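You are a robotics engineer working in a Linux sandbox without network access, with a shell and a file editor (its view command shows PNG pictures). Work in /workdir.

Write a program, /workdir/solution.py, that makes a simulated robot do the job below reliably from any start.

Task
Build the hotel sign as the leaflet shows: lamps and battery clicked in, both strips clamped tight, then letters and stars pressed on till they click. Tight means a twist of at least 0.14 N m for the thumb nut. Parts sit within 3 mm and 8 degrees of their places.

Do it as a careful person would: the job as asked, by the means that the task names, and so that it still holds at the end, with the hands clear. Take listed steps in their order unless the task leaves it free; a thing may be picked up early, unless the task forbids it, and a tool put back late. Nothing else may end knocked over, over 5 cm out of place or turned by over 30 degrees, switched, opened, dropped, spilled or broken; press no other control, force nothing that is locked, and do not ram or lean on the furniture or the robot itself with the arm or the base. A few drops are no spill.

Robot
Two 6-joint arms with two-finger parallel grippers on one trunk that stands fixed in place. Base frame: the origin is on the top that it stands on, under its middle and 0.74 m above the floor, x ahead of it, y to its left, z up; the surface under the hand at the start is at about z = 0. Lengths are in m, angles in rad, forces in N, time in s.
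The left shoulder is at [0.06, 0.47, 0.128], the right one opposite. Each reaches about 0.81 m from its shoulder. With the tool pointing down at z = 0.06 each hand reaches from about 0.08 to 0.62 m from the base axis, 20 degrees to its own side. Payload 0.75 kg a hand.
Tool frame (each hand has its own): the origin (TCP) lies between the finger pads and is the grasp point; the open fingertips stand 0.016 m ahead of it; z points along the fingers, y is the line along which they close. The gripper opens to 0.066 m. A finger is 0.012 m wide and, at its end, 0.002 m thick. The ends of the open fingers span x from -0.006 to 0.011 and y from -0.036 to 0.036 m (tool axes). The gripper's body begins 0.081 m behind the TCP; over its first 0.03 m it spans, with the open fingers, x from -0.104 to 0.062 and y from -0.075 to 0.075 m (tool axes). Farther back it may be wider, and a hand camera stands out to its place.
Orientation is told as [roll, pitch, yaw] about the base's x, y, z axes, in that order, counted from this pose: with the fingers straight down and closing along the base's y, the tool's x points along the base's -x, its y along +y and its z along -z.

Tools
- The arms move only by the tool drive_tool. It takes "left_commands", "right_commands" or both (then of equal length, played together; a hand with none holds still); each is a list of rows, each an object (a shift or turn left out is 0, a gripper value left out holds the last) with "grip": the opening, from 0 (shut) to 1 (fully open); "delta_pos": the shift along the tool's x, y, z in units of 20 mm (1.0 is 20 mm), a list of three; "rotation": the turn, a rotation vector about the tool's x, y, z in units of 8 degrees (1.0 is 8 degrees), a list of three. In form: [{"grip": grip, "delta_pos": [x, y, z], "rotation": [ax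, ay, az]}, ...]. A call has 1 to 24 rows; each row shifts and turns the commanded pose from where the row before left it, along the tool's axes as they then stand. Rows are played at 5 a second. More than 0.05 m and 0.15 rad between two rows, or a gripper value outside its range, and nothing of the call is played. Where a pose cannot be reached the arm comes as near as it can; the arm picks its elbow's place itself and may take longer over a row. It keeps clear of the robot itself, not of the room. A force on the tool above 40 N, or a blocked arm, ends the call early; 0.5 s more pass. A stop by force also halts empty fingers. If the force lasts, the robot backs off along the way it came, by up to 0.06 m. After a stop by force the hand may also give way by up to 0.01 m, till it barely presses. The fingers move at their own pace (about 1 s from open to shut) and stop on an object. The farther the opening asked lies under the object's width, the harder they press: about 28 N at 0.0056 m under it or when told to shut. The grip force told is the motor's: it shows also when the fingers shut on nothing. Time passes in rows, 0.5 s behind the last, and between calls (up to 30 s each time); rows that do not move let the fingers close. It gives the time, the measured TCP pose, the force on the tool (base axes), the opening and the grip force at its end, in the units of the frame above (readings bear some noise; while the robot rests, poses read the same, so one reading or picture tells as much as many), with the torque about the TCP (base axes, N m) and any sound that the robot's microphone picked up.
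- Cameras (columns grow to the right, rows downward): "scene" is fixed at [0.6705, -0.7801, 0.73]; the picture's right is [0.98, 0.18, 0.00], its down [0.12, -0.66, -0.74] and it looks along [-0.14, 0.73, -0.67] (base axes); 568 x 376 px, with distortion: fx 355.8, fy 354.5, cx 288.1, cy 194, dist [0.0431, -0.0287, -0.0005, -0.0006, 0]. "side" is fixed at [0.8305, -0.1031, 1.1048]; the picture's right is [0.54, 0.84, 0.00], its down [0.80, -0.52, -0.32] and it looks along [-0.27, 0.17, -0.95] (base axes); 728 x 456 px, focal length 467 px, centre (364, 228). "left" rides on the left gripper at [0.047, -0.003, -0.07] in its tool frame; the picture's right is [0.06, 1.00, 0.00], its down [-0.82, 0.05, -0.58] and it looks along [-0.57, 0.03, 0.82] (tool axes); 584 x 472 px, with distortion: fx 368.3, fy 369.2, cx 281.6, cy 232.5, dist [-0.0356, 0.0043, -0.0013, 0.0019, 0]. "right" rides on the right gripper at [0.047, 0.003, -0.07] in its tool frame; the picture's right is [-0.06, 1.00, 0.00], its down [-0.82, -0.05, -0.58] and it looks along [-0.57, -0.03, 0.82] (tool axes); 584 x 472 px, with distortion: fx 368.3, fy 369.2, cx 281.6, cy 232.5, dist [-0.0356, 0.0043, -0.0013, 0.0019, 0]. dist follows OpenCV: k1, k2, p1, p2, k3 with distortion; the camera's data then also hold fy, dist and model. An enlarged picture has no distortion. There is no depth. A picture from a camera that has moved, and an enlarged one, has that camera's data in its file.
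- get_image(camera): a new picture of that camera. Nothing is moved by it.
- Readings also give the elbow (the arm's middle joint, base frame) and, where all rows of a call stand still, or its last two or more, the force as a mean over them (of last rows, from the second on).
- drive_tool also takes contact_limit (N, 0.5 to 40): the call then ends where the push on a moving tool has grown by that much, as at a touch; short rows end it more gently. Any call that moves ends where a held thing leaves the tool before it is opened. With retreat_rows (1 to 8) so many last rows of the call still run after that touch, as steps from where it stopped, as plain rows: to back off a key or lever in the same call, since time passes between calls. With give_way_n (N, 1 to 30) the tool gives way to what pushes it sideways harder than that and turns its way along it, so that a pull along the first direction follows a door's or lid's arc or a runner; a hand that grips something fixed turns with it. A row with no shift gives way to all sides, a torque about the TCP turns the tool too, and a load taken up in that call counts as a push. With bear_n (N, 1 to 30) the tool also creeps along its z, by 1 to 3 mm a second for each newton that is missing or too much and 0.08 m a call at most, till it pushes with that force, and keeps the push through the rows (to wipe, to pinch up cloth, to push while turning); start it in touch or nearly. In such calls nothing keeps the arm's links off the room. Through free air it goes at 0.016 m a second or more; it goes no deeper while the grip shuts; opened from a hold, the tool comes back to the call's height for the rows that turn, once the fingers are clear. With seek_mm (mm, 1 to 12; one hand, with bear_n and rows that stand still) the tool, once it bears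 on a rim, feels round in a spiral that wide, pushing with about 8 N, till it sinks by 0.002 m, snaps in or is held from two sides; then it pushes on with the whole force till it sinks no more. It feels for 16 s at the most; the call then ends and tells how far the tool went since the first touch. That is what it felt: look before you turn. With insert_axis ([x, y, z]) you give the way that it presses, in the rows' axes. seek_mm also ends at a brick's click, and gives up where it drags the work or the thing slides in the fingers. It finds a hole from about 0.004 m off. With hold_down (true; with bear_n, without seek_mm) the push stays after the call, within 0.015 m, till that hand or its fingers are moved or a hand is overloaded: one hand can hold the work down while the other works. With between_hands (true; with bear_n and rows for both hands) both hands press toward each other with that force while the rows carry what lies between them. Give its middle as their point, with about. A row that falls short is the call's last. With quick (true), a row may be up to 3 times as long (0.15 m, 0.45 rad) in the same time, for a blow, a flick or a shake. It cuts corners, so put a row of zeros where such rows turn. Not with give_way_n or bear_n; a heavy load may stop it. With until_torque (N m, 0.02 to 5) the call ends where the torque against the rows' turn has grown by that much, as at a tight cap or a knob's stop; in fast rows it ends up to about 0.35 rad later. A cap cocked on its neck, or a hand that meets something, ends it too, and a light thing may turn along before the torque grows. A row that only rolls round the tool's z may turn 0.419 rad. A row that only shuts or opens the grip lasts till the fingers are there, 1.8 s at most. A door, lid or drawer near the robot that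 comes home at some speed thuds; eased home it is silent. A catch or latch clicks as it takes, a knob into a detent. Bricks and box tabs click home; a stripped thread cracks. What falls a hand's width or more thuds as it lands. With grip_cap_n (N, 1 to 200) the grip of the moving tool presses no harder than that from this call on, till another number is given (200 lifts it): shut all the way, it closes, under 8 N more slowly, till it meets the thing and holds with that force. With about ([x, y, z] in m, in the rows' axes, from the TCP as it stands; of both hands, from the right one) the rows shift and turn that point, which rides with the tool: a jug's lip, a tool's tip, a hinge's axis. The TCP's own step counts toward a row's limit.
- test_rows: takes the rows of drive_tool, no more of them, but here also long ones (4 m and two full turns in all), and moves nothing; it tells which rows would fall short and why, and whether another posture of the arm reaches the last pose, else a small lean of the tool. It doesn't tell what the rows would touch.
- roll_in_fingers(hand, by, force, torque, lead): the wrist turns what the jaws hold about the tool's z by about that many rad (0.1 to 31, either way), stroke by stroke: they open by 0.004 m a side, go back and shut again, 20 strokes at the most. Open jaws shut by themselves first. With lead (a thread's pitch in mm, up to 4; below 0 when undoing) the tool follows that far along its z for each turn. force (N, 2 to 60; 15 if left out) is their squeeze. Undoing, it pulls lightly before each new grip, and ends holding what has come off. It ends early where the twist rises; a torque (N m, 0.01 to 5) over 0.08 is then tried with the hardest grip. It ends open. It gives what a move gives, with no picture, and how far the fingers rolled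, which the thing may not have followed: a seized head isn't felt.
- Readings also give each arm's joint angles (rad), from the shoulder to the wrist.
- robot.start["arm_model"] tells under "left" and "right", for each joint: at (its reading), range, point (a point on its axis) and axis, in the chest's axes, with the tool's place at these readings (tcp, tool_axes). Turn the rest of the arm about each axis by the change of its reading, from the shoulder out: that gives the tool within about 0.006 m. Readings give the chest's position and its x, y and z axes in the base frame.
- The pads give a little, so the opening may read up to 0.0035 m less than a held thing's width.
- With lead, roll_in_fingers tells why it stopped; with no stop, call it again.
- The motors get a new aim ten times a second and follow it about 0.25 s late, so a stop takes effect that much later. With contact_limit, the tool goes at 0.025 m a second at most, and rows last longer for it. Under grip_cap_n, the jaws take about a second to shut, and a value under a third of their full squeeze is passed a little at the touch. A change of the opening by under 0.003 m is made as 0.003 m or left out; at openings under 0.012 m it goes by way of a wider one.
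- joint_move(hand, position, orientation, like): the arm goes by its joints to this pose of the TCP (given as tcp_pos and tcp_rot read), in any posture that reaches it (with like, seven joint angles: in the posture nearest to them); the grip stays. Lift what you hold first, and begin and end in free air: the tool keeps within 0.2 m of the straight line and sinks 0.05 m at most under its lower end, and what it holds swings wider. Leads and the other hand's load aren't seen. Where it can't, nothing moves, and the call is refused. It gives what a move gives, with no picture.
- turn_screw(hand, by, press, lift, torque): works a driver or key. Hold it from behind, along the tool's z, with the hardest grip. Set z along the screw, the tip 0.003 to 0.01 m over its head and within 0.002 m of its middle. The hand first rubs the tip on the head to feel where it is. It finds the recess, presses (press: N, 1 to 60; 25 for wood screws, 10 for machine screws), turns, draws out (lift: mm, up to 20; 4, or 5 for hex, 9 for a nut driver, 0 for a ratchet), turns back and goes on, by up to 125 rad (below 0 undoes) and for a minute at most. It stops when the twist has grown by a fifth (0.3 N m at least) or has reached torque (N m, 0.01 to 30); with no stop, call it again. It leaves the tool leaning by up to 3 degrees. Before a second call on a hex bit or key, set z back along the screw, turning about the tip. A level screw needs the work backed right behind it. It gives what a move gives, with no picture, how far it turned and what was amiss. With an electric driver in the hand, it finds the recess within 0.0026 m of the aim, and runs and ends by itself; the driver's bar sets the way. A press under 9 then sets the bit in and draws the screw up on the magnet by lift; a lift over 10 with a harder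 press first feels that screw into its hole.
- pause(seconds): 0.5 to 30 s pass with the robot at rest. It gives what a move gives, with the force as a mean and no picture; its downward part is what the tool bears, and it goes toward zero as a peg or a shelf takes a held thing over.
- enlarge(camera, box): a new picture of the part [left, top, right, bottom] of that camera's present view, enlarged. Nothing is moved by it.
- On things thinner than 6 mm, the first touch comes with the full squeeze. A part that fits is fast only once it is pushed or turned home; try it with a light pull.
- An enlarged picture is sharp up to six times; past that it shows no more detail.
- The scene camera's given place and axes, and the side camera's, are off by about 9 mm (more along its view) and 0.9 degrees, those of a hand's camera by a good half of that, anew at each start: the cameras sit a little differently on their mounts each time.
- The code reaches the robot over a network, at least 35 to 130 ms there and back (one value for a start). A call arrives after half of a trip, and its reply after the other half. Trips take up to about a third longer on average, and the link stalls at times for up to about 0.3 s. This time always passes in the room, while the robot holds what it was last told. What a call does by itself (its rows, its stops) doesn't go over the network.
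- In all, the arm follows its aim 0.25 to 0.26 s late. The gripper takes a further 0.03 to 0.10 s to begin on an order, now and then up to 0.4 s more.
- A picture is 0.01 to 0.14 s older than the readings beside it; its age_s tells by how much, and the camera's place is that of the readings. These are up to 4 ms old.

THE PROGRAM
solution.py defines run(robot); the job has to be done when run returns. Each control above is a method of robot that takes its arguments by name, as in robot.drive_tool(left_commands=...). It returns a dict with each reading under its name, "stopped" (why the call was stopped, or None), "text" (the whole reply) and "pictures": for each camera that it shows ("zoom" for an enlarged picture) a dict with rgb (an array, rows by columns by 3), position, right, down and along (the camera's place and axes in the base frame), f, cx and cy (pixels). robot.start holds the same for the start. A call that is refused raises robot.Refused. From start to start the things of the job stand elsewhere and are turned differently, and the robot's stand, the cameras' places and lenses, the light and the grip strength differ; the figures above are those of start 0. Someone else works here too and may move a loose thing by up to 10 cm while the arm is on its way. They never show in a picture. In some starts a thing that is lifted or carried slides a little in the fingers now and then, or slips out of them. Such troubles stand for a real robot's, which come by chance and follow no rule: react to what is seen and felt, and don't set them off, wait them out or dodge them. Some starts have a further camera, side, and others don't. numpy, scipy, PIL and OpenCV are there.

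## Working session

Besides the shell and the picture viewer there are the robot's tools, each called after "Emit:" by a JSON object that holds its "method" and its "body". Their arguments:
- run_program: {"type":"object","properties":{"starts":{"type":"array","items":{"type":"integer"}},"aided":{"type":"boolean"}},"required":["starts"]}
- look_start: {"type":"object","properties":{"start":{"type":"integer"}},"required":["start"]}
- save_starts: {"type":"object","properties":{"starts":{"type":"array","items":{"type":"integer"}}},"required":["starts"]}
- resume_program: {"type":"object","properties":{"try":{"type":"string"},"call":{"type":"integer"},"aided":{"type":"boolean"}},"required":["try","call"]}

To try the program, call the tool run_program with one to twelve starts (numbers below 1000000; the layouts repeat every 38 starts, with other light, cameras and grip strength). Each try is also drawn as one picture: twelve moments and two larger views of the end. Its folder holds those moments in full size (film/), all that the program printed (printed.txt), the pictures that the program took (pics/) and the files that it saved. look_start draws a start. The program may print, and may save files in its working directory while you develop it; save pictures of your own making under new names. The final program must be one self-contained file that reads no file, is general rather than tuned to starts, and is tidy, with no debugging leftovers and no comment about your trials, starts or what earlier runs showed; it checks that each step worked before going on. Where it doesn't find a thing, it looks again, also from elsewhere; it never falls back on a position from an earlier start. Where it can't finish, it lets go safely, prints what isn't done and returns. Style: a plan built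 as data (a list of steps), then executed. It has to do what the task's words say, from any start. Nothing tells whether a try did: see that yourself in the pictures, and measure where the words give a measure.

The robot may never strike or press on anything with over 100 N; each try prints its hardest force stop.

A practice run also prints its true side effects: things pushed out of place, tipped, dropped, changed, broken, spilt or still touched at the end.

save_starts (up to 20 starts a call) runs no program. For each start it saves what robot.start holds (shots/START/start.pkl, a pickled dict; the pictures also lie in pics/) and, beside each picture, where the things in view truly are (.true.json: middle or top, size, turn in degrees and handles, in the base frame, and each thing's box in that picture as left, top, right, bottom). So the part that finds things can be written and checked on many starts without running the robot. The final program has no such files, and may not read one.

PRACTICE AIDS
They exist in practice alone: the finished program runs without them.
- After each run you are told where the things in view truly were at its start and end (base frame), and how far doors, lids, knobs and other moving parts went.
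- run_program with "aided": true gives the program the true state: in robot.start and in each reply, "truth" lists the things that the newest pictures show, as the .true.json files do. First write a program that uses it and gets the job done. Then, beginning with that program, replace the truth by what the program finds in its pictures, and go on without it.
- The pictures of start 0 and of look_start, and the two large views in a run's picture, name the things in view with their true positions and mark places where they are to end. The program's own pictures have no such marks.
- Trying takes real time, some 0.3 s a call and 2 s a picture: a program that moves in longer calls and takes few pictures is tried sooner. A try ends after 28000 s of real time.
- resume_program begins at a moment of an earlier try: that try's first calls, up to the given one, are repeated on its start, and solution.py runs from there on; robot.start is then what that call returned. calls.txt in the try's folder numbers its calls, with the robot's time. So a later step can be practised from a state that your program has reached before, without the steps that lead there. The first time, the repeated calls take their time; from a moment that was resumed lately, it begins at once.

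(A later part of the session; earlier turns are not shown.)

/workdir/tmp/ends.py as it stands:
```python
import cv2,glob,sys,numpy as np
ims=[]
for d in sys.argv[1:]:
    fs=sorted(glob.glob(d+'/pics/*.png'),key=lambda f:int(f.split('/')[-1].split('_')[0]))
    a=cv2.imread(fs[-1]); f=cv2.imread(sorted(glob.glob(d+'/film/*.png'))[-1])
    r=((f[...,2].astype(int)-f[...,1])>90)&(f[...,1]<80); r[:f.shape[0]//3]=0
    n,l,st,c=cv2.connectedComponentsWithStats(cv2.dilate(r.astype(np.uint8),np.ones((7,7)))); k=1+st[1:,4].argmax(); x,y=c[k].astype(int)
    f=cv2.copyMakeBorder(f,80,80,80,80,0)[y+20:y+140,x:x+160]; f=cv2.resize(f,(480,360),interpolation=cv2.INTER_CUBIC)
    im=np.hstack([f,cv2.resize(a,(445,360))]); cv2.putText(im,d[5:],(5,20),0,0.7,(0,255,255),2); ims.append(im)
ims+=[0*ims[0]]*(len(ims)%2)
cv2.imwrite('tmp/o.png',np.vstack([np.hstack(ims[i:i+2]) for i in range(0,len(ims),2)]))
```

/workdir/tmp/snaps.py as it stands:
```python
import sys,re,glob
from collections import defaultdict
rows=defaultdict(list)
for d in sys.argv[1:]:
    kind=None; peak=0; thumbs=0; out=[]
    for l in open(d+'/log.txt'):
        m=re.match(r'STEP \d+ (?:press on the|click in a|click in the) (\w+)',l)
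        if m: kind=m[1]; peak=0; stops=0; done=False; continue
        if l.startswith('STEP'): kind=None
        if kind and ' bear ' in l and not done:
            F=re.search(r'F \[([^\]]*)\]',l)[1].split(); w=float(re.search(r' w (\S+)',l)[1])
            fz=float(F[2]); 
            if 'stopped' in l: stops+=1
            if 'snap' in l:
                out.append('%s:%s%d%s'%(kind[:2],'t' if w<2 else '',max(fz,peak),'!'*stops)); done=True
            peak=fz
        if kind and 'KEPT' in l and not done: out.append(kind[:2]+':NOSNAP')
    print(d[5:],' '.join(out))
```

Emit:
{"method": "run_program", "body": {"starts": [78,79,80,81,82,83,85,91]}}

```text
start 78: the program ran to its end; ended at 1362 s after 1060 calls; force stops 0; side effects: none; picture: runs/039_start78/film.png
truly, at the start (base frame, m): light box case middle [0.54, -0.03, 0.024], turned -16.0 degrees; letter strip middle [0.53, -0.393, 0.022], turned 180.0 degrees; star strip middle [0.53, -0.475, 0.022], turned 180.0 degrees; clamp bar middle [0.46, -0.329, 0.02], turned 90.0 degrees; clamp bar middle [0.4, -0.276, 0.017], turned -89.0 degrees; lamp module middle [0.386, 0.148, 0.013], turned 179.0 degrees; lamp module middle [0.342, 0.288, 0.007], turned 169.0 degrees; lamp module middle [0.416, 0.247, 0.013], turned 55.0 degrees; lamp module middle [0.357, 0.353, 0.007], turned -15.0 degrees; battery pack middle [0.557, -0.306, 0.014], turned -101.0 degrees; thumb nut middle [0.65, -0.33, 0.013], turned 90.0 degrees; thumb nut middle [0.65, -0.278, 0.013], turned 90.0 degrees; h-shaped letter middle [0.567, 0.245, 0.013], turned 90.0 degrees; o-shaped letter middle [0.65, 0.191, 0.013], turned -94.0 degrees; t-shaped letter middle [0.629, 0.315, 0.013], turned 1.0 degrees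; e-shaped letter middle [0.549, 0.111, 0.011], turned -90.0 degrees
truly, at the end (base frame, m): light box case middle [0.41, -0.045, 0.024], turned -96.0 degrees; letter strip middle [0.375, -0.042, 0.028], turned -96.0 degrees; star strip middle [0.445, -0.049, 0.028], turned -96.0 degrees; clamp bar middle [0.423, 0.084, 0.031], turned 84.0 degrees; clamp bar middle [0.397, -0.176, 0.031], turned 84.0 degrees; lamp module middle [0.382, 0.034, 0.013], turned -95.0 degrees; lamp module middle [0.375, -0.042, 0.013], turned -96.0 degrees; lamp module middle [0.367, -0.118, 0.013], turned 84.0 degrees; lamp module middle [0.447, -0.019, 0.013], turned 84.0 degrees; battery pack middle [0.438, -0.111, 0.014], turned -96.0 degrees; thumb nut middle [0.423, 0.085, 0.042], turned -62.0 degrees; thumb nut middle [0.397, -0.176, 0.042], turned 172.0 degrees; h-shaped letter middle [0.384, 0.049, 0.034], turned -96.0 degrees; o-shaped letter middle [0.38, 0.003, 0.034], turned -96.0 degrees; t-shaped letter middle [0.375, -0.042, 0.034], turned -96.0 degrees; e-shaped letter middle [0.371, -0.088, 0.034], turned -96.0 degrees
click in the battery: the battery isn't where it was
The thumb nut is tight; the wrist read a twist of 0.41 N m.
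The thumb nut is tight; the wrist read a twist of 0.34 N m.
DONE

start 79: the program ran to its end; ended at 1421 s after 1047 calls; force stops 0; side effects: none; picture: runs/039_start79/film.png
truly, at the start (base frame, m): light box case middle [0.424, -0.127, 0.024], turned -106.0 degrees; letter strip middle [0.48, -0.443, 0.022], turned 180.0 degrees; star strip middle [0.48, -0.525, 0.022], turned 180.0 degrees; clamp bar middle [0.41, -0.379, 0.02], turned 90.0 degrees; clamp bar middle [0.41, -0.327, 0.02], turned 90.0 degrees; lamp module middle [0.448, 0.153, 0.013], turned -6.0 degrees; lamp module middle [0.324, 0.314, 0.01], turned -88.0 degrees; lamp module middle [0.429, 0.33, 0.01], turned -172.0 degrees; lamp module middle [0.352, 0.264, 0.013], turned -165.0 degrees; battery pack middle [0.535, -0.355, 0.014], turned 90.0 degrees; thumb nut middle [0.582, -0.386, 0.013], turned 121.0 degrees; thumb nut middle [0.6, -0.328, 0.013], turned 90.0 degrees; h-shaped letter middle [0.517, 0.195, 0.013], turned 90.0 degrees; o-shaped letter middle [0.588, 0.136, 0.013], turned -97.0 degrees; t-shaped letter middle [0.586, 0.302, 0.013], turned 69.0 degrees; e-shaped letter middle [0.348, 0.139, 0.013], turned 125.0 degrees
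truly, at the end (base frame, m): light box case middle [0.38, -0.089, 0.024], turned -81.0 degrees; letter strip middle [0.345, -0.095, 0.028], turned -81.0 degrees; star strip middle [0.414, -0.084, 0.028], turned -81.0 degrees; clamp bar middle [0.358, 0.04, 0.031], turned 99.0 degrees; clamp bar middle [0.401, -0.218, 0.031], turned -81.0 degrees; lamp module middle [0.409, -0.054, 0.013], turned -81.0 degrees; lamp module middle [0.345, -0.095, 0.013], turned 100.0 degrees; lamp module middle [0.333, -0.02, 0.013], turned 99.0 degrees; lamp module middle [0.357, -0.17, 0.013], turned 99.0 degrees; battery pack middle [0.424, -0.145, 0.014], turned -81.0 degrees; thumb nut middle [0.358, 0.04, 0.042], turned -167.0 degrees; thumb nut middle [0.401, -0.218, 0.042], turned -18.0 degrees; h-shaped letter middle [0.33, -0.004, 0.034], turned 99.0 degrees; o-shaped letter middle [0.338, -0.049, 0.034], turned -81.0 degrees; t-shaped letter middle [0.345, -0.095, 0.034], turned -81.0 degrees; e-shaped letter middle [0.352, -0.14, 0.034], turned -81.0 degrees
The thumb nut is tight; the wrist read a twist of 0.32 N m.
The thumb nut is tight; the wrist read a twist of 0.32 N m.
DONE

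start 80: the program ran to its end; ended at 1317 s after 990 calls; force stops 0; side effects: none; picture: runs/039_start80/film.png
truly, at the start (base frame, m): light box case middle [0.529, -0.056, 0.024], turned 153.0 degrees; letter strip middle [0.536, -0.339, 0.022], turned -179.0 degrees; star strip middle [0.538, -0.421, 0.022], turned -179.0 degrees; clamp bar middle [0.458, -0.267, 0.02], turned 85.0 degrees; clamp bar middle [0.464, -0.224, 0.02], turned 91.0 degrees; lamp module middle [0.417, 0.215, 0.013], turned 90.0 degrees; lamp module middle [0.344, 0.416, 0.007], turned 112.0 degrees; lamp module middle [0.368, 0.305, 0.01], turned -22.0 degrees; lamp module middle [0.428, 0.384, 0.013], turned -147.0 degrees; battery pack middle [0.59, -0.25, 0.014], turned 91.0 degrees; thumb nut middle [0.655, -0.274, 0.013], turned 91.0 degrees; thumb nut middle [0.654, -0.222, 0.013], turned 91.0 degrees; h-shaped letter middle [0.561, 0.302, 0.013], turned 99.0 degrees; o-shaped letter middle [0.624, 0.235, 0.013], turned 128.0 degrees; t-shaped letter middle [0.634, 0.411, 0.013], turned 33.0 degrees; e-shaped letter middle [0.549, 0.172, 0.013], turned 172.0 degrees
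truly, at the end (base frame, m): light box case middle [0.402, 0.013, 0.024], turned 94.0 degrees; letter strip middle [0.437, 0.015, 0.028], turned 94.0 degrees; star strip middle [0.367, 0.011, 0.028], turned 94.0 degrees; clamp bar middle [0.411, -0.118, 0.031], turned 94.0 degrees; clamp bar middle [0.393, 0.144, 0.031], turned -86.0 degrees; lamp module middle [0.369, -0.019, 0.013], turned 94.0 degrees; lamp module middle [0.431, 0.091, 0.013], turned 94.0 degrees; lamp module middle [0.442, -0.06, 0.013], turned 94.0 degrees; lamp module middle [0.437, 0.016, 0.013], turned -86.0 degrees; battery pack middle [0.363, 0.073, 0.014], turned -86.0 degrees; thumb nut middle [0.411, -0.117, 0.042], turned -178.0 degrees; thumb nut middle [0.393, 0.144, 0.042], turned 154.0 degrees; h-shaped letter middle [0.443, -0.077, 0.034], turned -86.0 degrees; o-shaped letter middle [0.44, -0.031, 0.034], turned 94.0 degrees; t-shaped letter middle [0.437, 0.015, 0.034], turned 94.0 degrees; e-shaped letter middle [0.434, 0.061, 0.034], turned 93.0 degrees
click in a lamp: the lamp isn't where it was
The thumb nut is tight; the wrist read a twist of 0.41 N m.
The thumb nut is tight; the wrist read a twist of 0.40 N m.
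DONE

start 81: the program ran to its end; ended at 1526 s after 1154 calls; force stops 0; side effects: none; picture: runs/039_start81/film.png
truly, at the start (base frame, m): light box case middle [0.527, 0.02, 0.024], turned 21.0 degrees; letter strip middle [0.53, -0.343, 0.022], turned 180.0 degrees; star strip middle [0.53, -0.425, 0.022], turned 180.0 degrees; clamp bar middle [0.46, -0.279, 0.02], turned 90.0 degrees; clamp bar middle [0.46, -0.227, 0.02], turned 90.0 degrees; lamp module middle [0.378, 0.213, 0.012], turned -24.0 degrees; lamp module middle [0.342, 0.416, 0.007], turned 164.0 degrees; lamp module middle [0.431, 0.362, 0.013], turned -45.0 degrees; lamp module middle [0.464, 0.425, 0.011], turned 31.0 degrees; battery pack middle [0.574, -0.273, 0.014], turned 147.0 degrees; thumb nut middle [0.65, -0.28, 0.013], turned 90.0 degrees; thumb nut middle [0.65, -0.228, 0.013], turned 90.0 degrees; h-shaped letter middle [0.58, 0.308, 0.013], turned 106.0 degrees; o-shaped letter middle [0.672, 0.19, 0.013], turned -74.0 degrees; t-shaped letter middle [0.666, 0.376, 0.013], turned -146.0 degrees; e-shaped letter middle [0.483, 0.279, 0.013], turned 51.0 degrees
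truly, at the end (base frame, m): light box case middle [0.448, 0.002, 0.024], turned -98.0 degrees; letter strip middle [0.413, 0.006, 0.028], turned -98.0 degrees; star strip middle [0.483, -0.004, 0.028], turned -98.0 degrees; clamp bar middle [0.466, 0.131, 0.031], turned 82.0 degrees; clamp bar middle [0.428, -0.129, 0.031], turned -98.0 degrees; lamp module middle [0.424, 0.082, 0.013], turned 82.0 degrees; lamp module middle [0.413, 0.007, 0.013], turned -98.0 degrees; lamp module middle [0.402, -0.069, 0.013], turned -98.0 degrees; lamp module middle [0.487, 0.026, 0.013], turned -98.0 degrees; battery pack middle [0.473, -0.065, 0.014], turned -98.0 degrees; thumb nut middle [0.466, 0.131, 0.042], turned 134.0 degrees; thumb nut middle [0.429, -0.128, 0.042], turned 21.0 degrees; h-shaped letter middle [0.427, 0.097, 0.034], turned -98.0 degrees; o-shaped letter middle [0.42, 0.052, 0.034], turned -98.0 degrees; t-shaped letter middle [0.413, 0.006, 0.034], turned -98.0 degrees; e-shaped letter middle [0.407, -0.039, 0.034], turned -98.0 degrees
The thumb nut is tight; the wrist read a twist of 0.37 N m.
The thumb nut is tight; the wrist read a twist of 0.38 N m.
press on the star: the star has slipped
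DONE

start 82: the program ran to its end; ended at 1310 s after 982 calls; force stops 0; side effects: none; picture: runs/039_start82/film.png
truly, at the start (base frame, m): light box case middle [0.561, -0.025, 0.024], turned 97.0 degrees; letter strip middle [0.53, -0.343, 0.022], turned 180.0 degrees; star strip middle [0.53, -0.425, 0.022], turned 180.0 degrees; clamp bar middle [0.433, -0.281, 0.018], turned -81.0 degrees; clamp bar middle [0.46, -0.227, 0.02], turned 90.0 degrees; lamp module middle [0.381, 0.205, 0.011], turned 130.0 degrees; lamp module middle [0.394, 0.327, 0.013], turned -62.0 degrees; lamp module middle [0.438, 0.417, 0.013], turned -73.0 degrees; lamp module middle [0.502, 0.43, 0.011], turned -117.0 degrees; battery pack middle [0.585, -0.255, 0.014], turned 90.0 degrees; thumb nut middle [0.675, -0.28, 0.013], turned 158.0 degrees; thumb nut middle [0.622, -0.271, 0.013], turned 89.0 degrees; h-shaped letter middle [0.571, 0.301, 0.013], turned 92.0 degrees; o-shaped letter middle [0.648, 0.224, 0.013], turned 92.0 degrees; t-shaped letter middle [0.63, 0.404, 0.013], turned 149.0 degrees; e-shaped letter middle [0.553, 0.202, 0.013], turned 115.0 degrees
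truly, at the end (base frame, m): light box case middle [0.403, -0.003, 0.024], turned 89.0 degrees; letter strip middle [0.438, -0.004, 0.028], turned 89.0 degrees; star strip middle [0.368, -0.002, 0.028], turned 89.0 degrees; clamp bar middle [0.406, 0.127, 0.031], turned -91.0 degrees; clamp bar middle [0.4, -0.135, 0.031], turned 89.0 degrees; lamp module middle [0.438, -0.004, 0.013], turned -91.0 degrees; lamp module middle [0.367, -0.032, 0.013], turned -91.0 degrees; lamp module middle [0.44, 0.072, 0.013], turned -91.0 degrees; lamp module middle [0.436, -0.08, 0.013], turned 88.0 degrees; battery pack middle [0.369, 0.06, 0.014], turned 89.0 degrees; thumb nut middle [0.406, 0.128, 0.042], turned -173.0 degrees; thumb nut middle [0.4, -0.134, 0.042], turned 176.0 degrees; h-shaped letter middle [0.436, -0.096, 0.034], turned -91.0 degrees; o-shaped letter middle [0.437, -0.05, 0.034], turned -91.0 degrees; t-shaped letter middle [0.438, -0.004, 0.034], turned 89.0 degrees; e-shaped letter middle [0.439, 0.042, 0.034], turned 89.0 degrees
The thumb nut is tight; the wrist read a twist of 0.42 N m.
The thumb nut is tight; the wrist read a twist of 0.35 N m.
DONE

start 83: the program ran to its end; ended at 1454 s after 1093 calls; force stops 0; side effects: none; picture: runs/039_start83/film.png
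truly, at the start (base frame, m): light box case middle [0.555, -0.074, 0.024], turned -177.0 degrees; letter strip middle [0.53, -0.343, 0.022], turned 180.0 degrees; star strip middle [0.53, -0.425, 0.022], turned 180.0 degrees; clamp bar middle [0.429, -0.287, 0.019], turned -88.0 degrees; clamp bar middle [0.46, -0.227, 0.02], turned 90.0 degrees; lamp module middle [0.422, 0.251, 0.013], turned 0.0 degrees; lamp module middle [0.371, 0.337, 0.01], turned -69.0 degrees; lamp module middle [0.488, 0.346, 0.013], turned -170.0 degrees; lamp module middle [0.425, 0.311, 0.013], turned 124.0 degrees; battery pack middle [0.561, -0.238, 0.014], turned 176.0 degrees; thumb nut middle [0.62, -0.27, 0.013], turned 84.0 degrees; thumb nut middle [0.666, -0.288, 0.013], turned -105.0 degrees; h-shaped letter middle [0.574, 0.308, 0.013], turned 110.0 degrees; o-shaped letter middle [0.665, 0.204, 0.013], turned 50.0 degrees; t-shaped letter middle [0.618, 0.367, 0.013], turned 178.0 degrees; e-shaped letter middle [0.677, 0.401, 0.013], turned 154.0 degrees
truly, at the end (base frame, m): light box case middle [0.401, 0.012, 0.024], turned 91.0 degrees; letter strip middle [0.436, 0.013, 0.028], turned 91.0 degrees; star strip middle [0.366, 0.011, 0.028], turned 91.0 degrees; clamp bar middle [0.397, 0.143, 0.031], turned -88.0 degrees; clamp bar middle [0.404, -0.119, 0.031], turned 91.0 degrees; lamp module middle [0.366, -0.018, 0.013], turned 91.0 degrees; lamp module middle [0.437, -0.063, 0.013], turned 91.0 degrees; lamp module middle [0.434, 0.089, 0.013], turned -89.0 degrees; lamp module middle [0.436, 0.013, 0.013], turned -88.0 degrees; battery pack middle [0.364, 0.074, 0.014], turned 91.0 degrees; thumb nut middle [0.404, -0.119, 0.042], turned 174.0 degrees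; thumb nut middle [0.398, 0.143, 0.042], turned -65.0 degrees; h-shaped letter middle [0.439, -0.079, 0.034], turned -88.0 degrees; o-shaped letter middle [0.437, -0.033, 0.034], turned 91.0 degrees; t-shaped letter middle [0.436, 0.013, 0.034], turned 91.0 degrees; e-shaped letter middle [0.435, 0.059, 0.034], turned 91.0 degrees
The thumb nut is tight; the wrist read a twist of 0.32 N m.
The thumb nut is tight; the wrist read a twist of 0.37 N m.
DONE

start 85: the program ran to its end; ended at 1303 s after 999 calls; force stops 1, the hardest at 40 N; side effects: none; picture: runs/039_start85/film.png
truly, at the start (base frame, m): light box case middle [0.6, -0.011, 0.024], turned 65.0 degrees; letter strip middle [0.53, -0.343, 0.022], turned 180.0 degrees; star strip middle [0.53, -0.425, 0.022], turned 180.0 degrees; clamp bar middle [0.46, -0.279, 0.02], turned 90.0 degrees; clamp bar middle [0.46, -0.227, 0.02], turned 90.0 degrees; lamp module middle [0.439, 0.172, 0.013], turned -90.0 degrees; lamp module middle [0.381, 0.297, 0.013], turned 74.0 degrees; lamp module middle [0.378, 0.388, 0.012], turned -34.0 degrees; lamp module middle [0.477, 0.398, 0.013], turned 42.0 degrees; battery pack middle [0.567, -0.272, 0.014], turned -167.0 degrees; thumb nut middle [0.65, -0.28, 0.013], turned 90.0 degrees; thumb nut middle [0.65, -0.228, 0.013], turned 90.0 degrees; h-shaped letter middle [0.567, 0.295, 0.013], turned 90.0 degrees; o-shaped letter middle [0.567, 0.194, 0.013], turned 134.0 degrees; t-shaped letter middle [0.612, 0.359, 0.013], turned -171.0 degrees; e-shaped letter middle [0.499, 0.202, 0.013], turned 156.0 degrees
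truly, at the end (base frame, m): light box case middle [0.406, -0.005, 0.024], turned 97.0 degrees; letter strip middle [0.441, 0.0, 0.028], turned 97.0 degrees; star strip middle [0.372, -0.009, 0.028], turned 97.0 degrees; clamp bar middle [0.423, -0.134, 0.031], turned 97.0 degrees; clamp bar middle [0.39, 0.126, 0.031], turned 98.0 degrees; lamp module middle [0.375, -0.039, 0.013], turned -83.0 degrees; lamp module middle [0.441, 0.0, 0.013], turned 97.0 degrees; lamp module middle [0.431, 0.075, 0.013], turned -83.0 degrees; lamp module middle [0.45, -0.076, 0.013], turned 97.0 degrees; battery pack middle [0.364, 0.052, 0.014], turned 97.0 degrees; thumb nut middle [0.423, -0.135, 0.042], turned -170.0 degrees; thumb nut middle [0.39, 0.125, 0.042], turned 103.0 degrees; h-shaped letter middle [0.453, -0.091, 0.034], turned -83.0 degrees; o-shaped letter middle [0.447, -0.046, 0.034], turned 97.0 degrees; t-shaped letter middle [0.441, 0.0, 0.034], turned 97.0 degrees; e-shaped letter middle [0.435, 0.046, 0.034], turned 97.0 degrees
click in the battery: the battery has slipped
The thumb nut is tight; the wrist read a twist of 0.38 N m.
The thumb nut is tight; the wrist read a twist of 0.31 N m.
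DONE

start 91: the program ran to its end; ended at 1342 s after 1017 calls; force stops 0; side effects: none; picture: runs/039_start91/film.png
truly, at the start (base frame, m): light box case middle [0.544, -0.182, 0.024], turned 8.0 degrees; letter strip middle [0.53, -0.443, 0.022], turned 180.0 degrees; star strip middle [0.53, -0.525, 0.022], turned 180.0 degrees; clamp bar middle [0.46, -0.379, 0.02], turned 90.0 degrees; clamp bar middle [0.46, -0.327, 0.02], turned 90.0 degrees; lamp module middle [0.554, 0.134, 0.013], turned 83.0 degrees; lamp module middle [0.346, 0.209, 0.007], turned -60.0 degrees; lamp module middle [0.418, 0.254, 0.013], turned 1.0 degrees; lamp module middle [0.478, 0.272, 0.013], turned 119.0 degrees; battery pack middle [0.565, -0.328, 0.014], turned 75.0 degrees; thumb nut middle [0.65, -0.38, 0.013], turned 90.0 degrees; thumb nut middle [0.65, -0.328, 0.013], turned 90.0 degrees; h-shaped letter middle [0.551, 0.21, 0.013], turned 173.0 degrees; o-shaped letter middle [0.61, 0.06, 0.011], turned -146.0 degrees; t-shaped letter middle [0.666, 0.31, 0.013], turned 105.0 degrees; e-shaped letter middle [0.437, 0.189, 0.013], turned 11.0 degrees
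truly, at the end (base frame, m): light box case middle [0.437, -0.09, 0.024], turned -72.0 degrees; letter strip middle [0.404, -0.101, 0.028], turned -72.0 degrees; star strip middle [0.47, -0.078, 0.028], turned -72.0 degrees; clamp bar middle [0.397, 0.035, 0.031], turned 108.0 degrees; clamp bar middle [0.477, -0.214, 0.031], turned 108.0 degrees; lamp module middle [0.461, -0.05, 0.013], turned 107.0 degrees; lamp module middle [0.404, -0.1, 0.013], turned 108.0 degrees; lamp module middle [0.38, -0.028, 0.013], turned -72.0 degrees; lamp module middle [0.427, -0.173, 0.013], turned -71.0 degrees; battery pack middle [0.489, -0.138, 0.014], turned 108.0 degrees; thumb nut middle [0.397, 0.035, 0.042], turned 178.0 degrees; thumb nut middle [0.478, -0.214, 0.042], turned 33.0 degrees; h-shaped letter middle [0.376, -0.013, 0.034], turned -72.0 degrees; o-shaped letter middle [0.39, -0.057, 0.034], turned -72.0 degrees; t-shaped letter middle [0.404, -0.101, 0.034], turned -72.0 degrees; e-shaped letter middle [0.418, -0.145, 0.034], turned -71.0 degrees
The thumb nut is tight; the wrist read a twist of 0.42 N m.
The thumb nut is tight; the wrist read a twist of 0.41 N m.
DONE
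```

```bash
cd /workdir && export PYTHONPATH=$PYTHONPATH:.:tmp && ls runs | tail -9 && python3 tmp/ends.py runs/039_start* && python3 tmp/snaps.py runs/039_start* ; grep -n -B12 "TROUBLE" runs/039_start85/log.txt | cut -c1-300; grep -n -B6 "TROUBLE" runs/039_start81/log.txt | cut -c1-220
```

```text
038_start87
039_start78
039_start79
039_start80
039_start81
039_start82
039_start83
039_start85
039_start91
039_start78 la:14 la:18 la:29 la:17 ba:28 H:23 O:22 T:20 E:25 L:21 st:22 st:28 st:22
039_start79 la:17 la:18 la:18 la:16 ba:22 H:21 O:22 T:23 E:28 L:25 st:13 st:16 st:19
039_start80 la:15 la:14 la:22 la:15 ba:25 H:22 O:21 T:25 E:19 L:21 st:10 st:15 st:15
039_start81 la:14 la:23 la:14 la:25 ba:25 H:17 O:22 T:22 E:19 L:20 st:10 st:18 st:6
039_start82 la:21 la:23 la:14 la:18 ba:30 H:25 O:20 T:21 E:18 L:15 st:t15 st:19 st:9
039_start83 la:28 la:23 la:15 la:23 ba:22 H:19 O:19 T:22 E:18 L:23 st:15 st:NOSNAP st:6
039_start85 la:13! la:23 la:17 la:29 ba:25 H:22 O:17 T:24 E:20 L:14 st:12 st:30 st:21
039_start91 la:16 la:25 la:21 la:26 ba:24 H:20 O:24 T:20 E:24 L:16 st:19 st:18 st:22
229-STEP 7 click in the battery call 218 t 247.8 cpu 63 MB 236
230-  route battery [ 566 -268    6   13    1] ('right', 'lean', -9, 'open', 43, 'tip', [0, 0, 6], 'elbow 1.04')
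231-     l jump #220 t 254.9 tip [372.7 449.3 220. ] dq [ 896 -860  725  103  354 2843] lag [  1 -33   6   1  -1   4] F [ 8.7 -1.7  2.8] Mz 0.03 w 25.2 0.0  
232-     r jump #221 t 256.5 tip [ 556.4 -272.7   93.6] dq [ 314  697 -541  -17 -312  389] lag [  4  -2 -21  -2  -3   4] F [-11.8  -4.4  -1.4] Mz 0.0 w 65.9 0.1  
233-  thing 0.73 [ 564.9 -268.7    6.    13.7    0.3] change [-0.9 -0.9  0.3 -0.1  0.9  0.2] v075
234-     r glide #223 t 257.6 tip [ 566.3 -267.4   42.8] dq [  2  97   2   0 -82  -1] lag [  1  -7  14  -2 -14  -5] F [2.6 1.5 3.8] Mz -0.05 w 65.9 0.0  
235-  thing 0.69 [ 564.8 -267.8    6.6   13.7    0.2] change [ 0.1  1.   0.7 -0.  -0.2 -0.1] v076
236-     r grip #225 t 259.0 tip [ 566.3 -267.    40.6] dq [  0   4   0   2  -2 -11] lag [  1 -11  14  -4 -12   6] F [-0.   0.1  3.1] Mz -0.04 w 42.8 0.0  
237-     r glide #226 t 259.9 tip [ 565.8 -267.3   15. ] dq [  2  23  48  -7 -75  18] lag [  1  -4   8   1 -11  -1] F [2.2 0.3 2.8] Mz -0.02 w 42.8 0.0  
238-     r inch #227 t 260.9 tip [ 564.4 -267.9   11.3] dq [  0   0  13   0 -12   1] lag [  0 -25   0   0  -6  -1] F [7.  3.2 1.3] Mz -0.04 w 42.8 0.0  
239-     r grip #228 t 262.1 tip [ 564.1 -268.    10.9] dq [0 0 1 0 0 0] lag [  0 -25  -1   0  -6  -1] F [7.2 3.  2.1] Mz 0.01 w 27.4 27.8  
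240-     r glide #229 t 264.1 tip [ 557.4 -269.7   74.2] dq [  2 -82 -73   1 164  -5] lag [  0 -25  -4   0   0   0] F [4.3 2.2 0.7] Mz -0.05 w 0.0 22.1 stopped in row 4 (right hand): the held thing left the tool; the commanded pose is now the measured one 
241:!!! TROUBLE in see_load the battery has slipped v077
998-  sight 0.82 rel [-15.5  10.5  79.9   1.2  -0.5  -0.3] K [ 1.9 -2.1 18.3] case 0.73 [443.    0.   -0.1 -98.3   0.2] v318
999-     l glide #997 t 1355.1 tip [476.5  -4.1  50.9] dq [  0 120 -23 -19 -82   2] lag [ -3  -8 -13  -8  -7   6] F [-9.5 11.3 -0.3] Mz -0.05 w 31.4 27.1  
1000-  sight 0.91 rel [-1.1  2.2 20.5  0.6  0.8  0.1] K [ 2.  -2.1 18.1] case 0.74 [443.1  -0.1   0.  -98.5   0.2] v319
1001-     l glide #999 t 1356.5 tip [477.   -6.8  42. ] dq [ -2   4  25  -4 -42   7] lag [ -1 -12   5  -7  -5   4] F [ 3.1 -3.3  3.4] Mz -0.02 w 30.7 27.4  
1002-  sight 0.85 rel [ 1.6  0.7 11.7  0.2 -0.1  2. ] K [ 3.1 -2.4 18.6] case 0.72 [442.5  -0.8   0.1 -98.6   0.2] v320
1003-     l inch #1001 t 1358.1 tip [476.1  -6.4  40.1] dq [ 0  0  5 -3 -2 40] lag [  0 -22   0  -7   8   2] F [ 9.7 -9.5  1.7] Mz -0.01 w 20.8 27.1  
1004:!!! TROUBLE in see_load the star has slipped v321
```

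View /workdir/tmp/o.png

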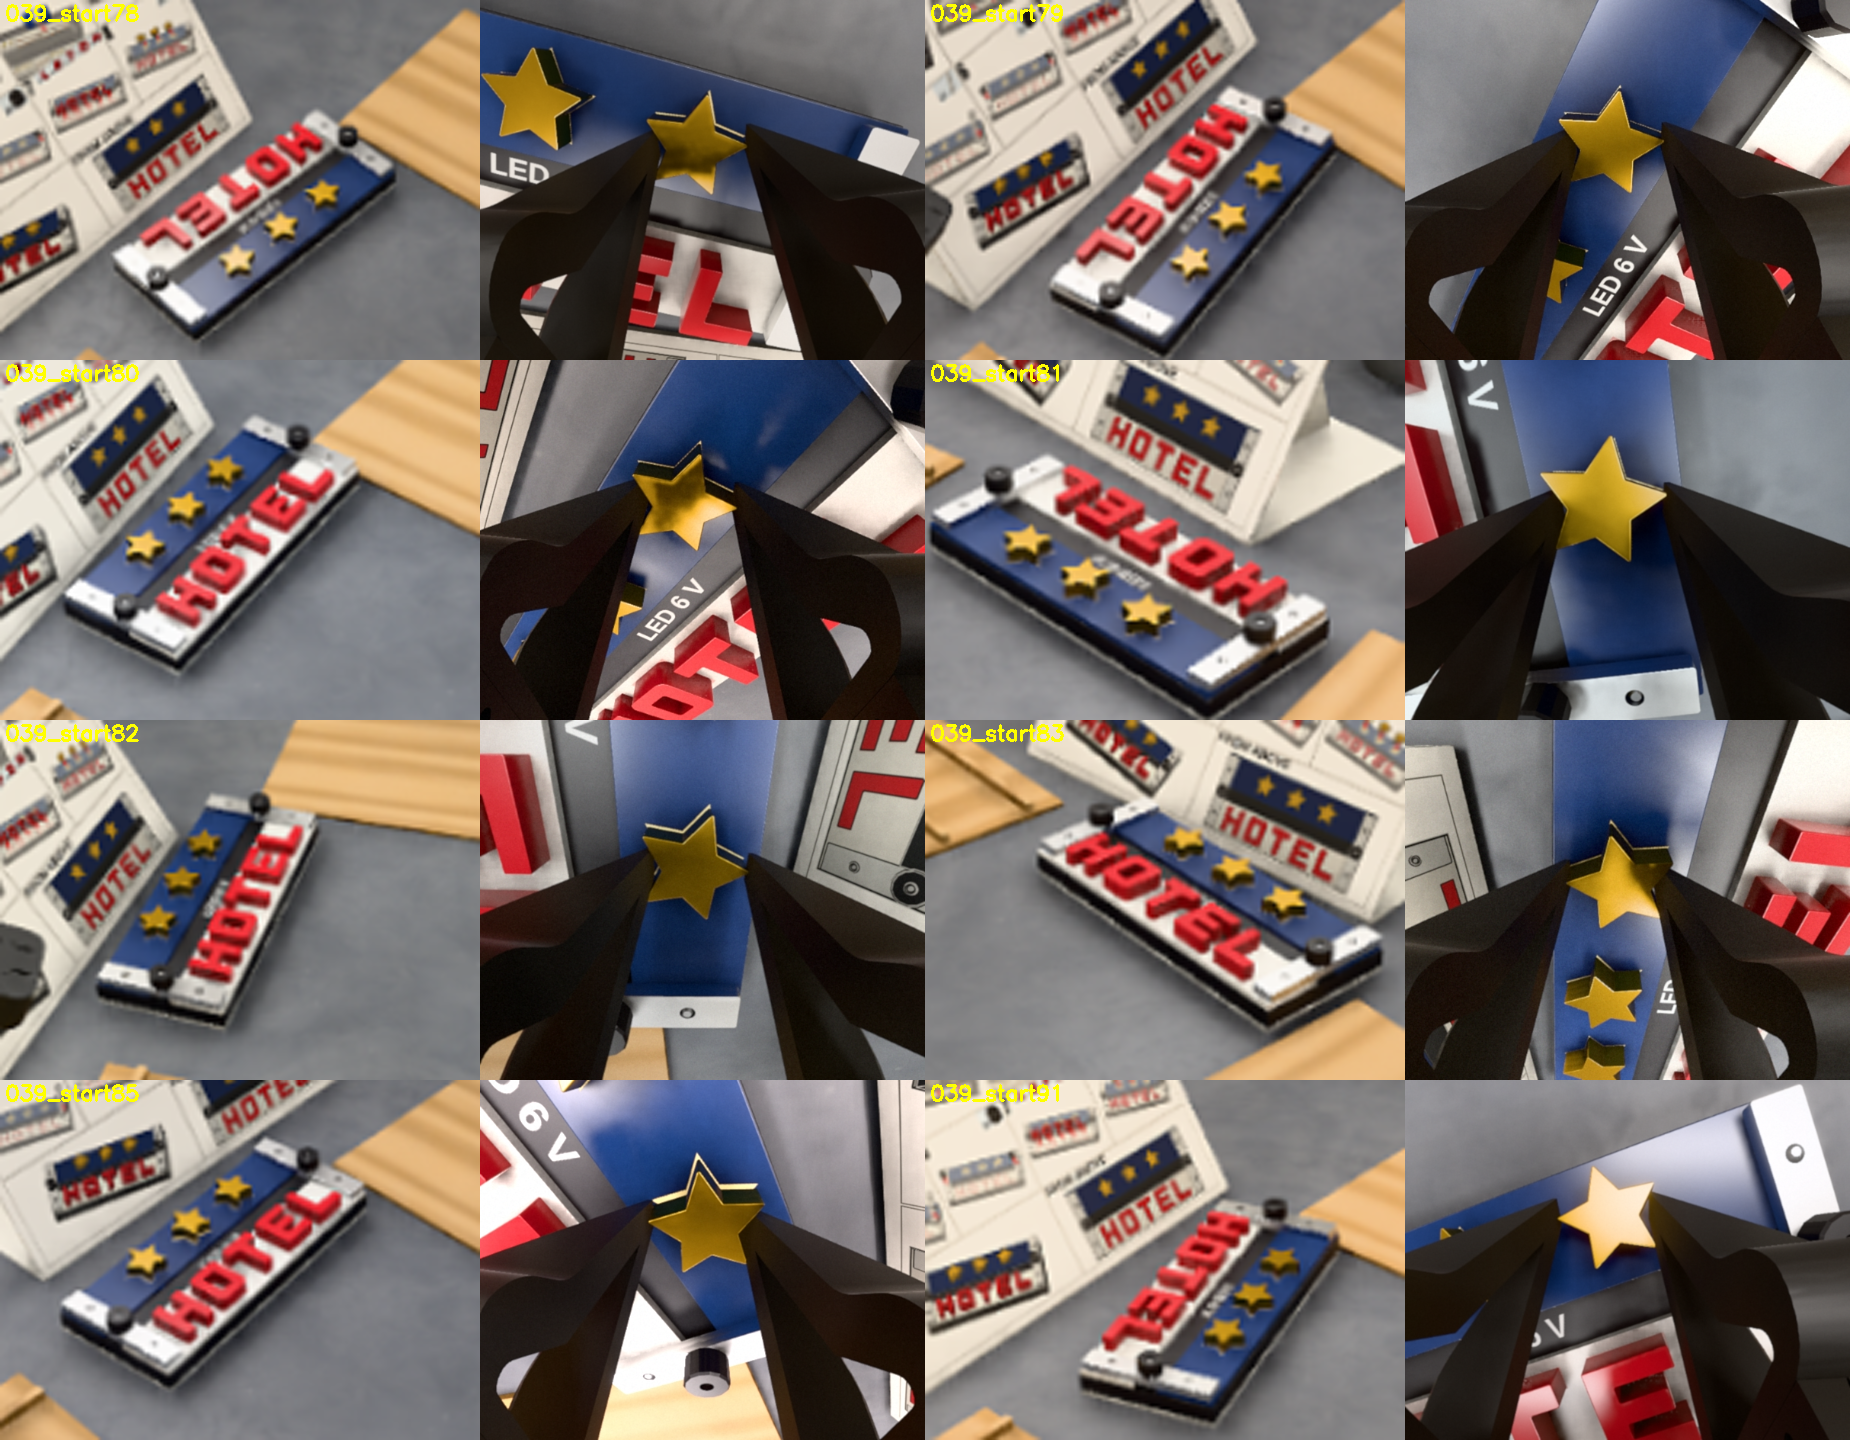

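```bash
cd /workdir && cat tmp/snaps.py; awk '/^STEP 23 /,/^STEP 24 /' runs/039_start83/log.txt | tail -22 | cut -c1-330; grep -n "heard" src/e_hand.py
```

```text
import sys,re,glob
from collections import defaultdict
rows=defaultdict(list)
for d in sys.argv[1:]:
    kind=None; peak=0; thumbs=0; out=[]
    for l in open(d+'/log.txt'):
        m=re.match(r'STEP \d+ (?:press on the|click in a|click in the) (\w+)',l)
        if m: kind=m[1]; peak=0; stops=0; done=False; continue
        if l.startswith('STEP'): kind=None
        if kind and ' bear ' in l and not done:
            F=re.search(r'F \[([^\]]*)\]',l)[1].split(); w=float(re.search(r' w (\S+)',l)[1])
            fz=float(F[2]); 
            if 'stopped' in l: stops+=1
            if 'snap' in l:
                out.append('%s:%s%d%s'%(kind[:2],'t' if w<2 else '',max(fz,peak),'!'*stops)); done=True
            peak=fz
        if kind and 'KEPT' in l and not done: out.append(kind[:2]+':NOSNAP')
    print(d[5:],' '.join(out))
     l inch #1043 t 1395.0 tip [366.    8.4  39.9] dq [ 0  0 -2  0  0  0] lag [  0 -19 -16   5   8  -5] F [-4.5  5.8 -1.8] Mz 0.0 w 30.8 29.7  
  sight 0.86 rel [ 0.1 -1.5 11.6  3.  -2.1 -0. ] K [ 4.4 -3.1 16.9] case 0.79 [402.9  10.4   0.1  91.3   0.1] v332
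     l inch #1045 t 1396.8 tip [365.9   8.6  39.7] dq [0 0 0 0 0 0] lag [  0 -19 -16   4  10  -6] F [-4.4  5.  -2.5] Mz 0.01 w 30.8 30.0  
  sight 0.87 rel [ 0.3 -1.7 12.2  3.1 -2.1 -0. ] K [ 4.5 -3.1 16.8] case 0.79 [402.8  10.5  -0.1  91.3   0.1] v333
     l sink #1047 t 1398.8 tip [367.1  10.   35.2] dq [ 2  9 -1  3  0  0] lag [ -2  13 -15   1  10  -6] F [-2.7  5.4  8.6] Mz -0.02 w 30.8 30.5  
  sight 0.86 rel [ 1.  -0.9  7.7  3.5 -1.9 -0.1] K [ 4.5 -3.  16.7] case 0.78 [403.3  10.9  -0.1  91.4   0.1] v334
     l bear #1049 t 1400.9 tip [366.7  10.3  35.4] dq [0 0 0 0 2 0] lag [ 0 12  6  2 -1  0] F [-1.8  1.  12.9] Mz -0.01 w 30.8 30.0  
     l bear #1050 t 1402.5 tip [367.1   9.8  36.7] dq [ 0 -4  3  0 -5  2] lag [-4 30 14  3  3 -2] F [-1.4  4.  18.1] Mz 0.05 w 30.8 30.0  
     l bear #1051 t 1404.2 tip [367.3  11.   34.2] dq [ 0  6 -3  4  5  2] lag [ 0 46 14  6 12 -5] F [-3.9  5.5 19.9] Mz 0.05 w 30.8 30.1  
     l bear #1052 t 1406.2 tip [366.6  10.5  34.3] dq [ 0  0  0 -4  0  0] lag [  2 -14   6   0  -7  -2] F [-3.9  5.6  2.3] Mz -0.02 w 30.8 30.2  
  sight 0.79 rel [ 1.4 -0.5  6.8  1.3 -1.3  0.1] K [ 5.1 -3.  16.2] case 0.77 [402.8  10.5   0.1  91.3   0. ] v335
     l sink #1054 t 1408.2 tip [367.9  10.   34.3] dq [ 2  0  0 -2 -5  0] lag [  0 -51   6   2  -2  -2] F [  8.5 -11.8  -0.5] Mz 0.03 w 30.8 30.2  
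  sight 0.81 rel [ 1.5 -1.7  7.4  0.4 -1.3  0.2] K [ 5.4 -3.1 15.9] case 0.76 [403.4  10.8  -0.1  91.5   0.2] v336
     l inch #1056 t 1410.0 tip [366.6  10.5  41.6] dq [  0  -2 -21  -3  33   0] lag [  0 -17  -2  -2  -3   5] F [-6.5  9.  -2.7] Mz 0.01 w 30.8 29.9  
  sight 0.83 rel [ 0.6 -1.1 13.9  0.9 -0.9  0.3] K [ 5.5 -3.1 15.7] case 0.79 [403.1  11.2   0.2  91.5   0. ] v337
     l sink #1058 t 1412.0 tip [365.8  10.8  28.9] dq [ 0 26 -7 -2  0  1] lag [ 0 -3  5  0 -3  4] F [-7.5 13.   4.4] Mz 0.0 w 30.8 29.7  [('heard', 'snap')]
  sight 0.82 rel [-0.2 -0.5  1.9  1.8 -0.6  0.2] K [ 5.4 -3.  15.8] case 0.75 [403.6  11.   -0.2  91.4   0.1] v338
     l bear #1060 t 1414.0 tip [365.   10.   29.6] dq [-2  0 -2  0  2  0] lag [  2 -10   1   0  -2   0] F [-7.2 10.1 -0.1] Mz 0.05 w 30.8 29.7  
     l grip #1061 t 1415.1 tip [365.4  11.   28.5] dq [ 2  2  0 -1  2  0] lag [  0 -12   1   1  -4   0] F [-4.8  6.3  0.9] Mz -0.02 w 46.8 0.0  
     l glide #1062 t 1416.4 tip [367.   11.3  71.7] dq [   2  -14 -120    3  144   -7] lag [  2 -58  10   0  -9  -1] F [-1.   0.  -4.6] Mz 0.0 w 46.8 0.0  
  KEPT star [  0.  35.  27. -72.   0.] v339
STEP 24 press on the star call 1062 t 1416.4 cpu 188 MB 255
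63:        self.heard = ""
92:        self.heard += reply.get("heard", "")
266:        self.heard += reply.get("heard", "")
```

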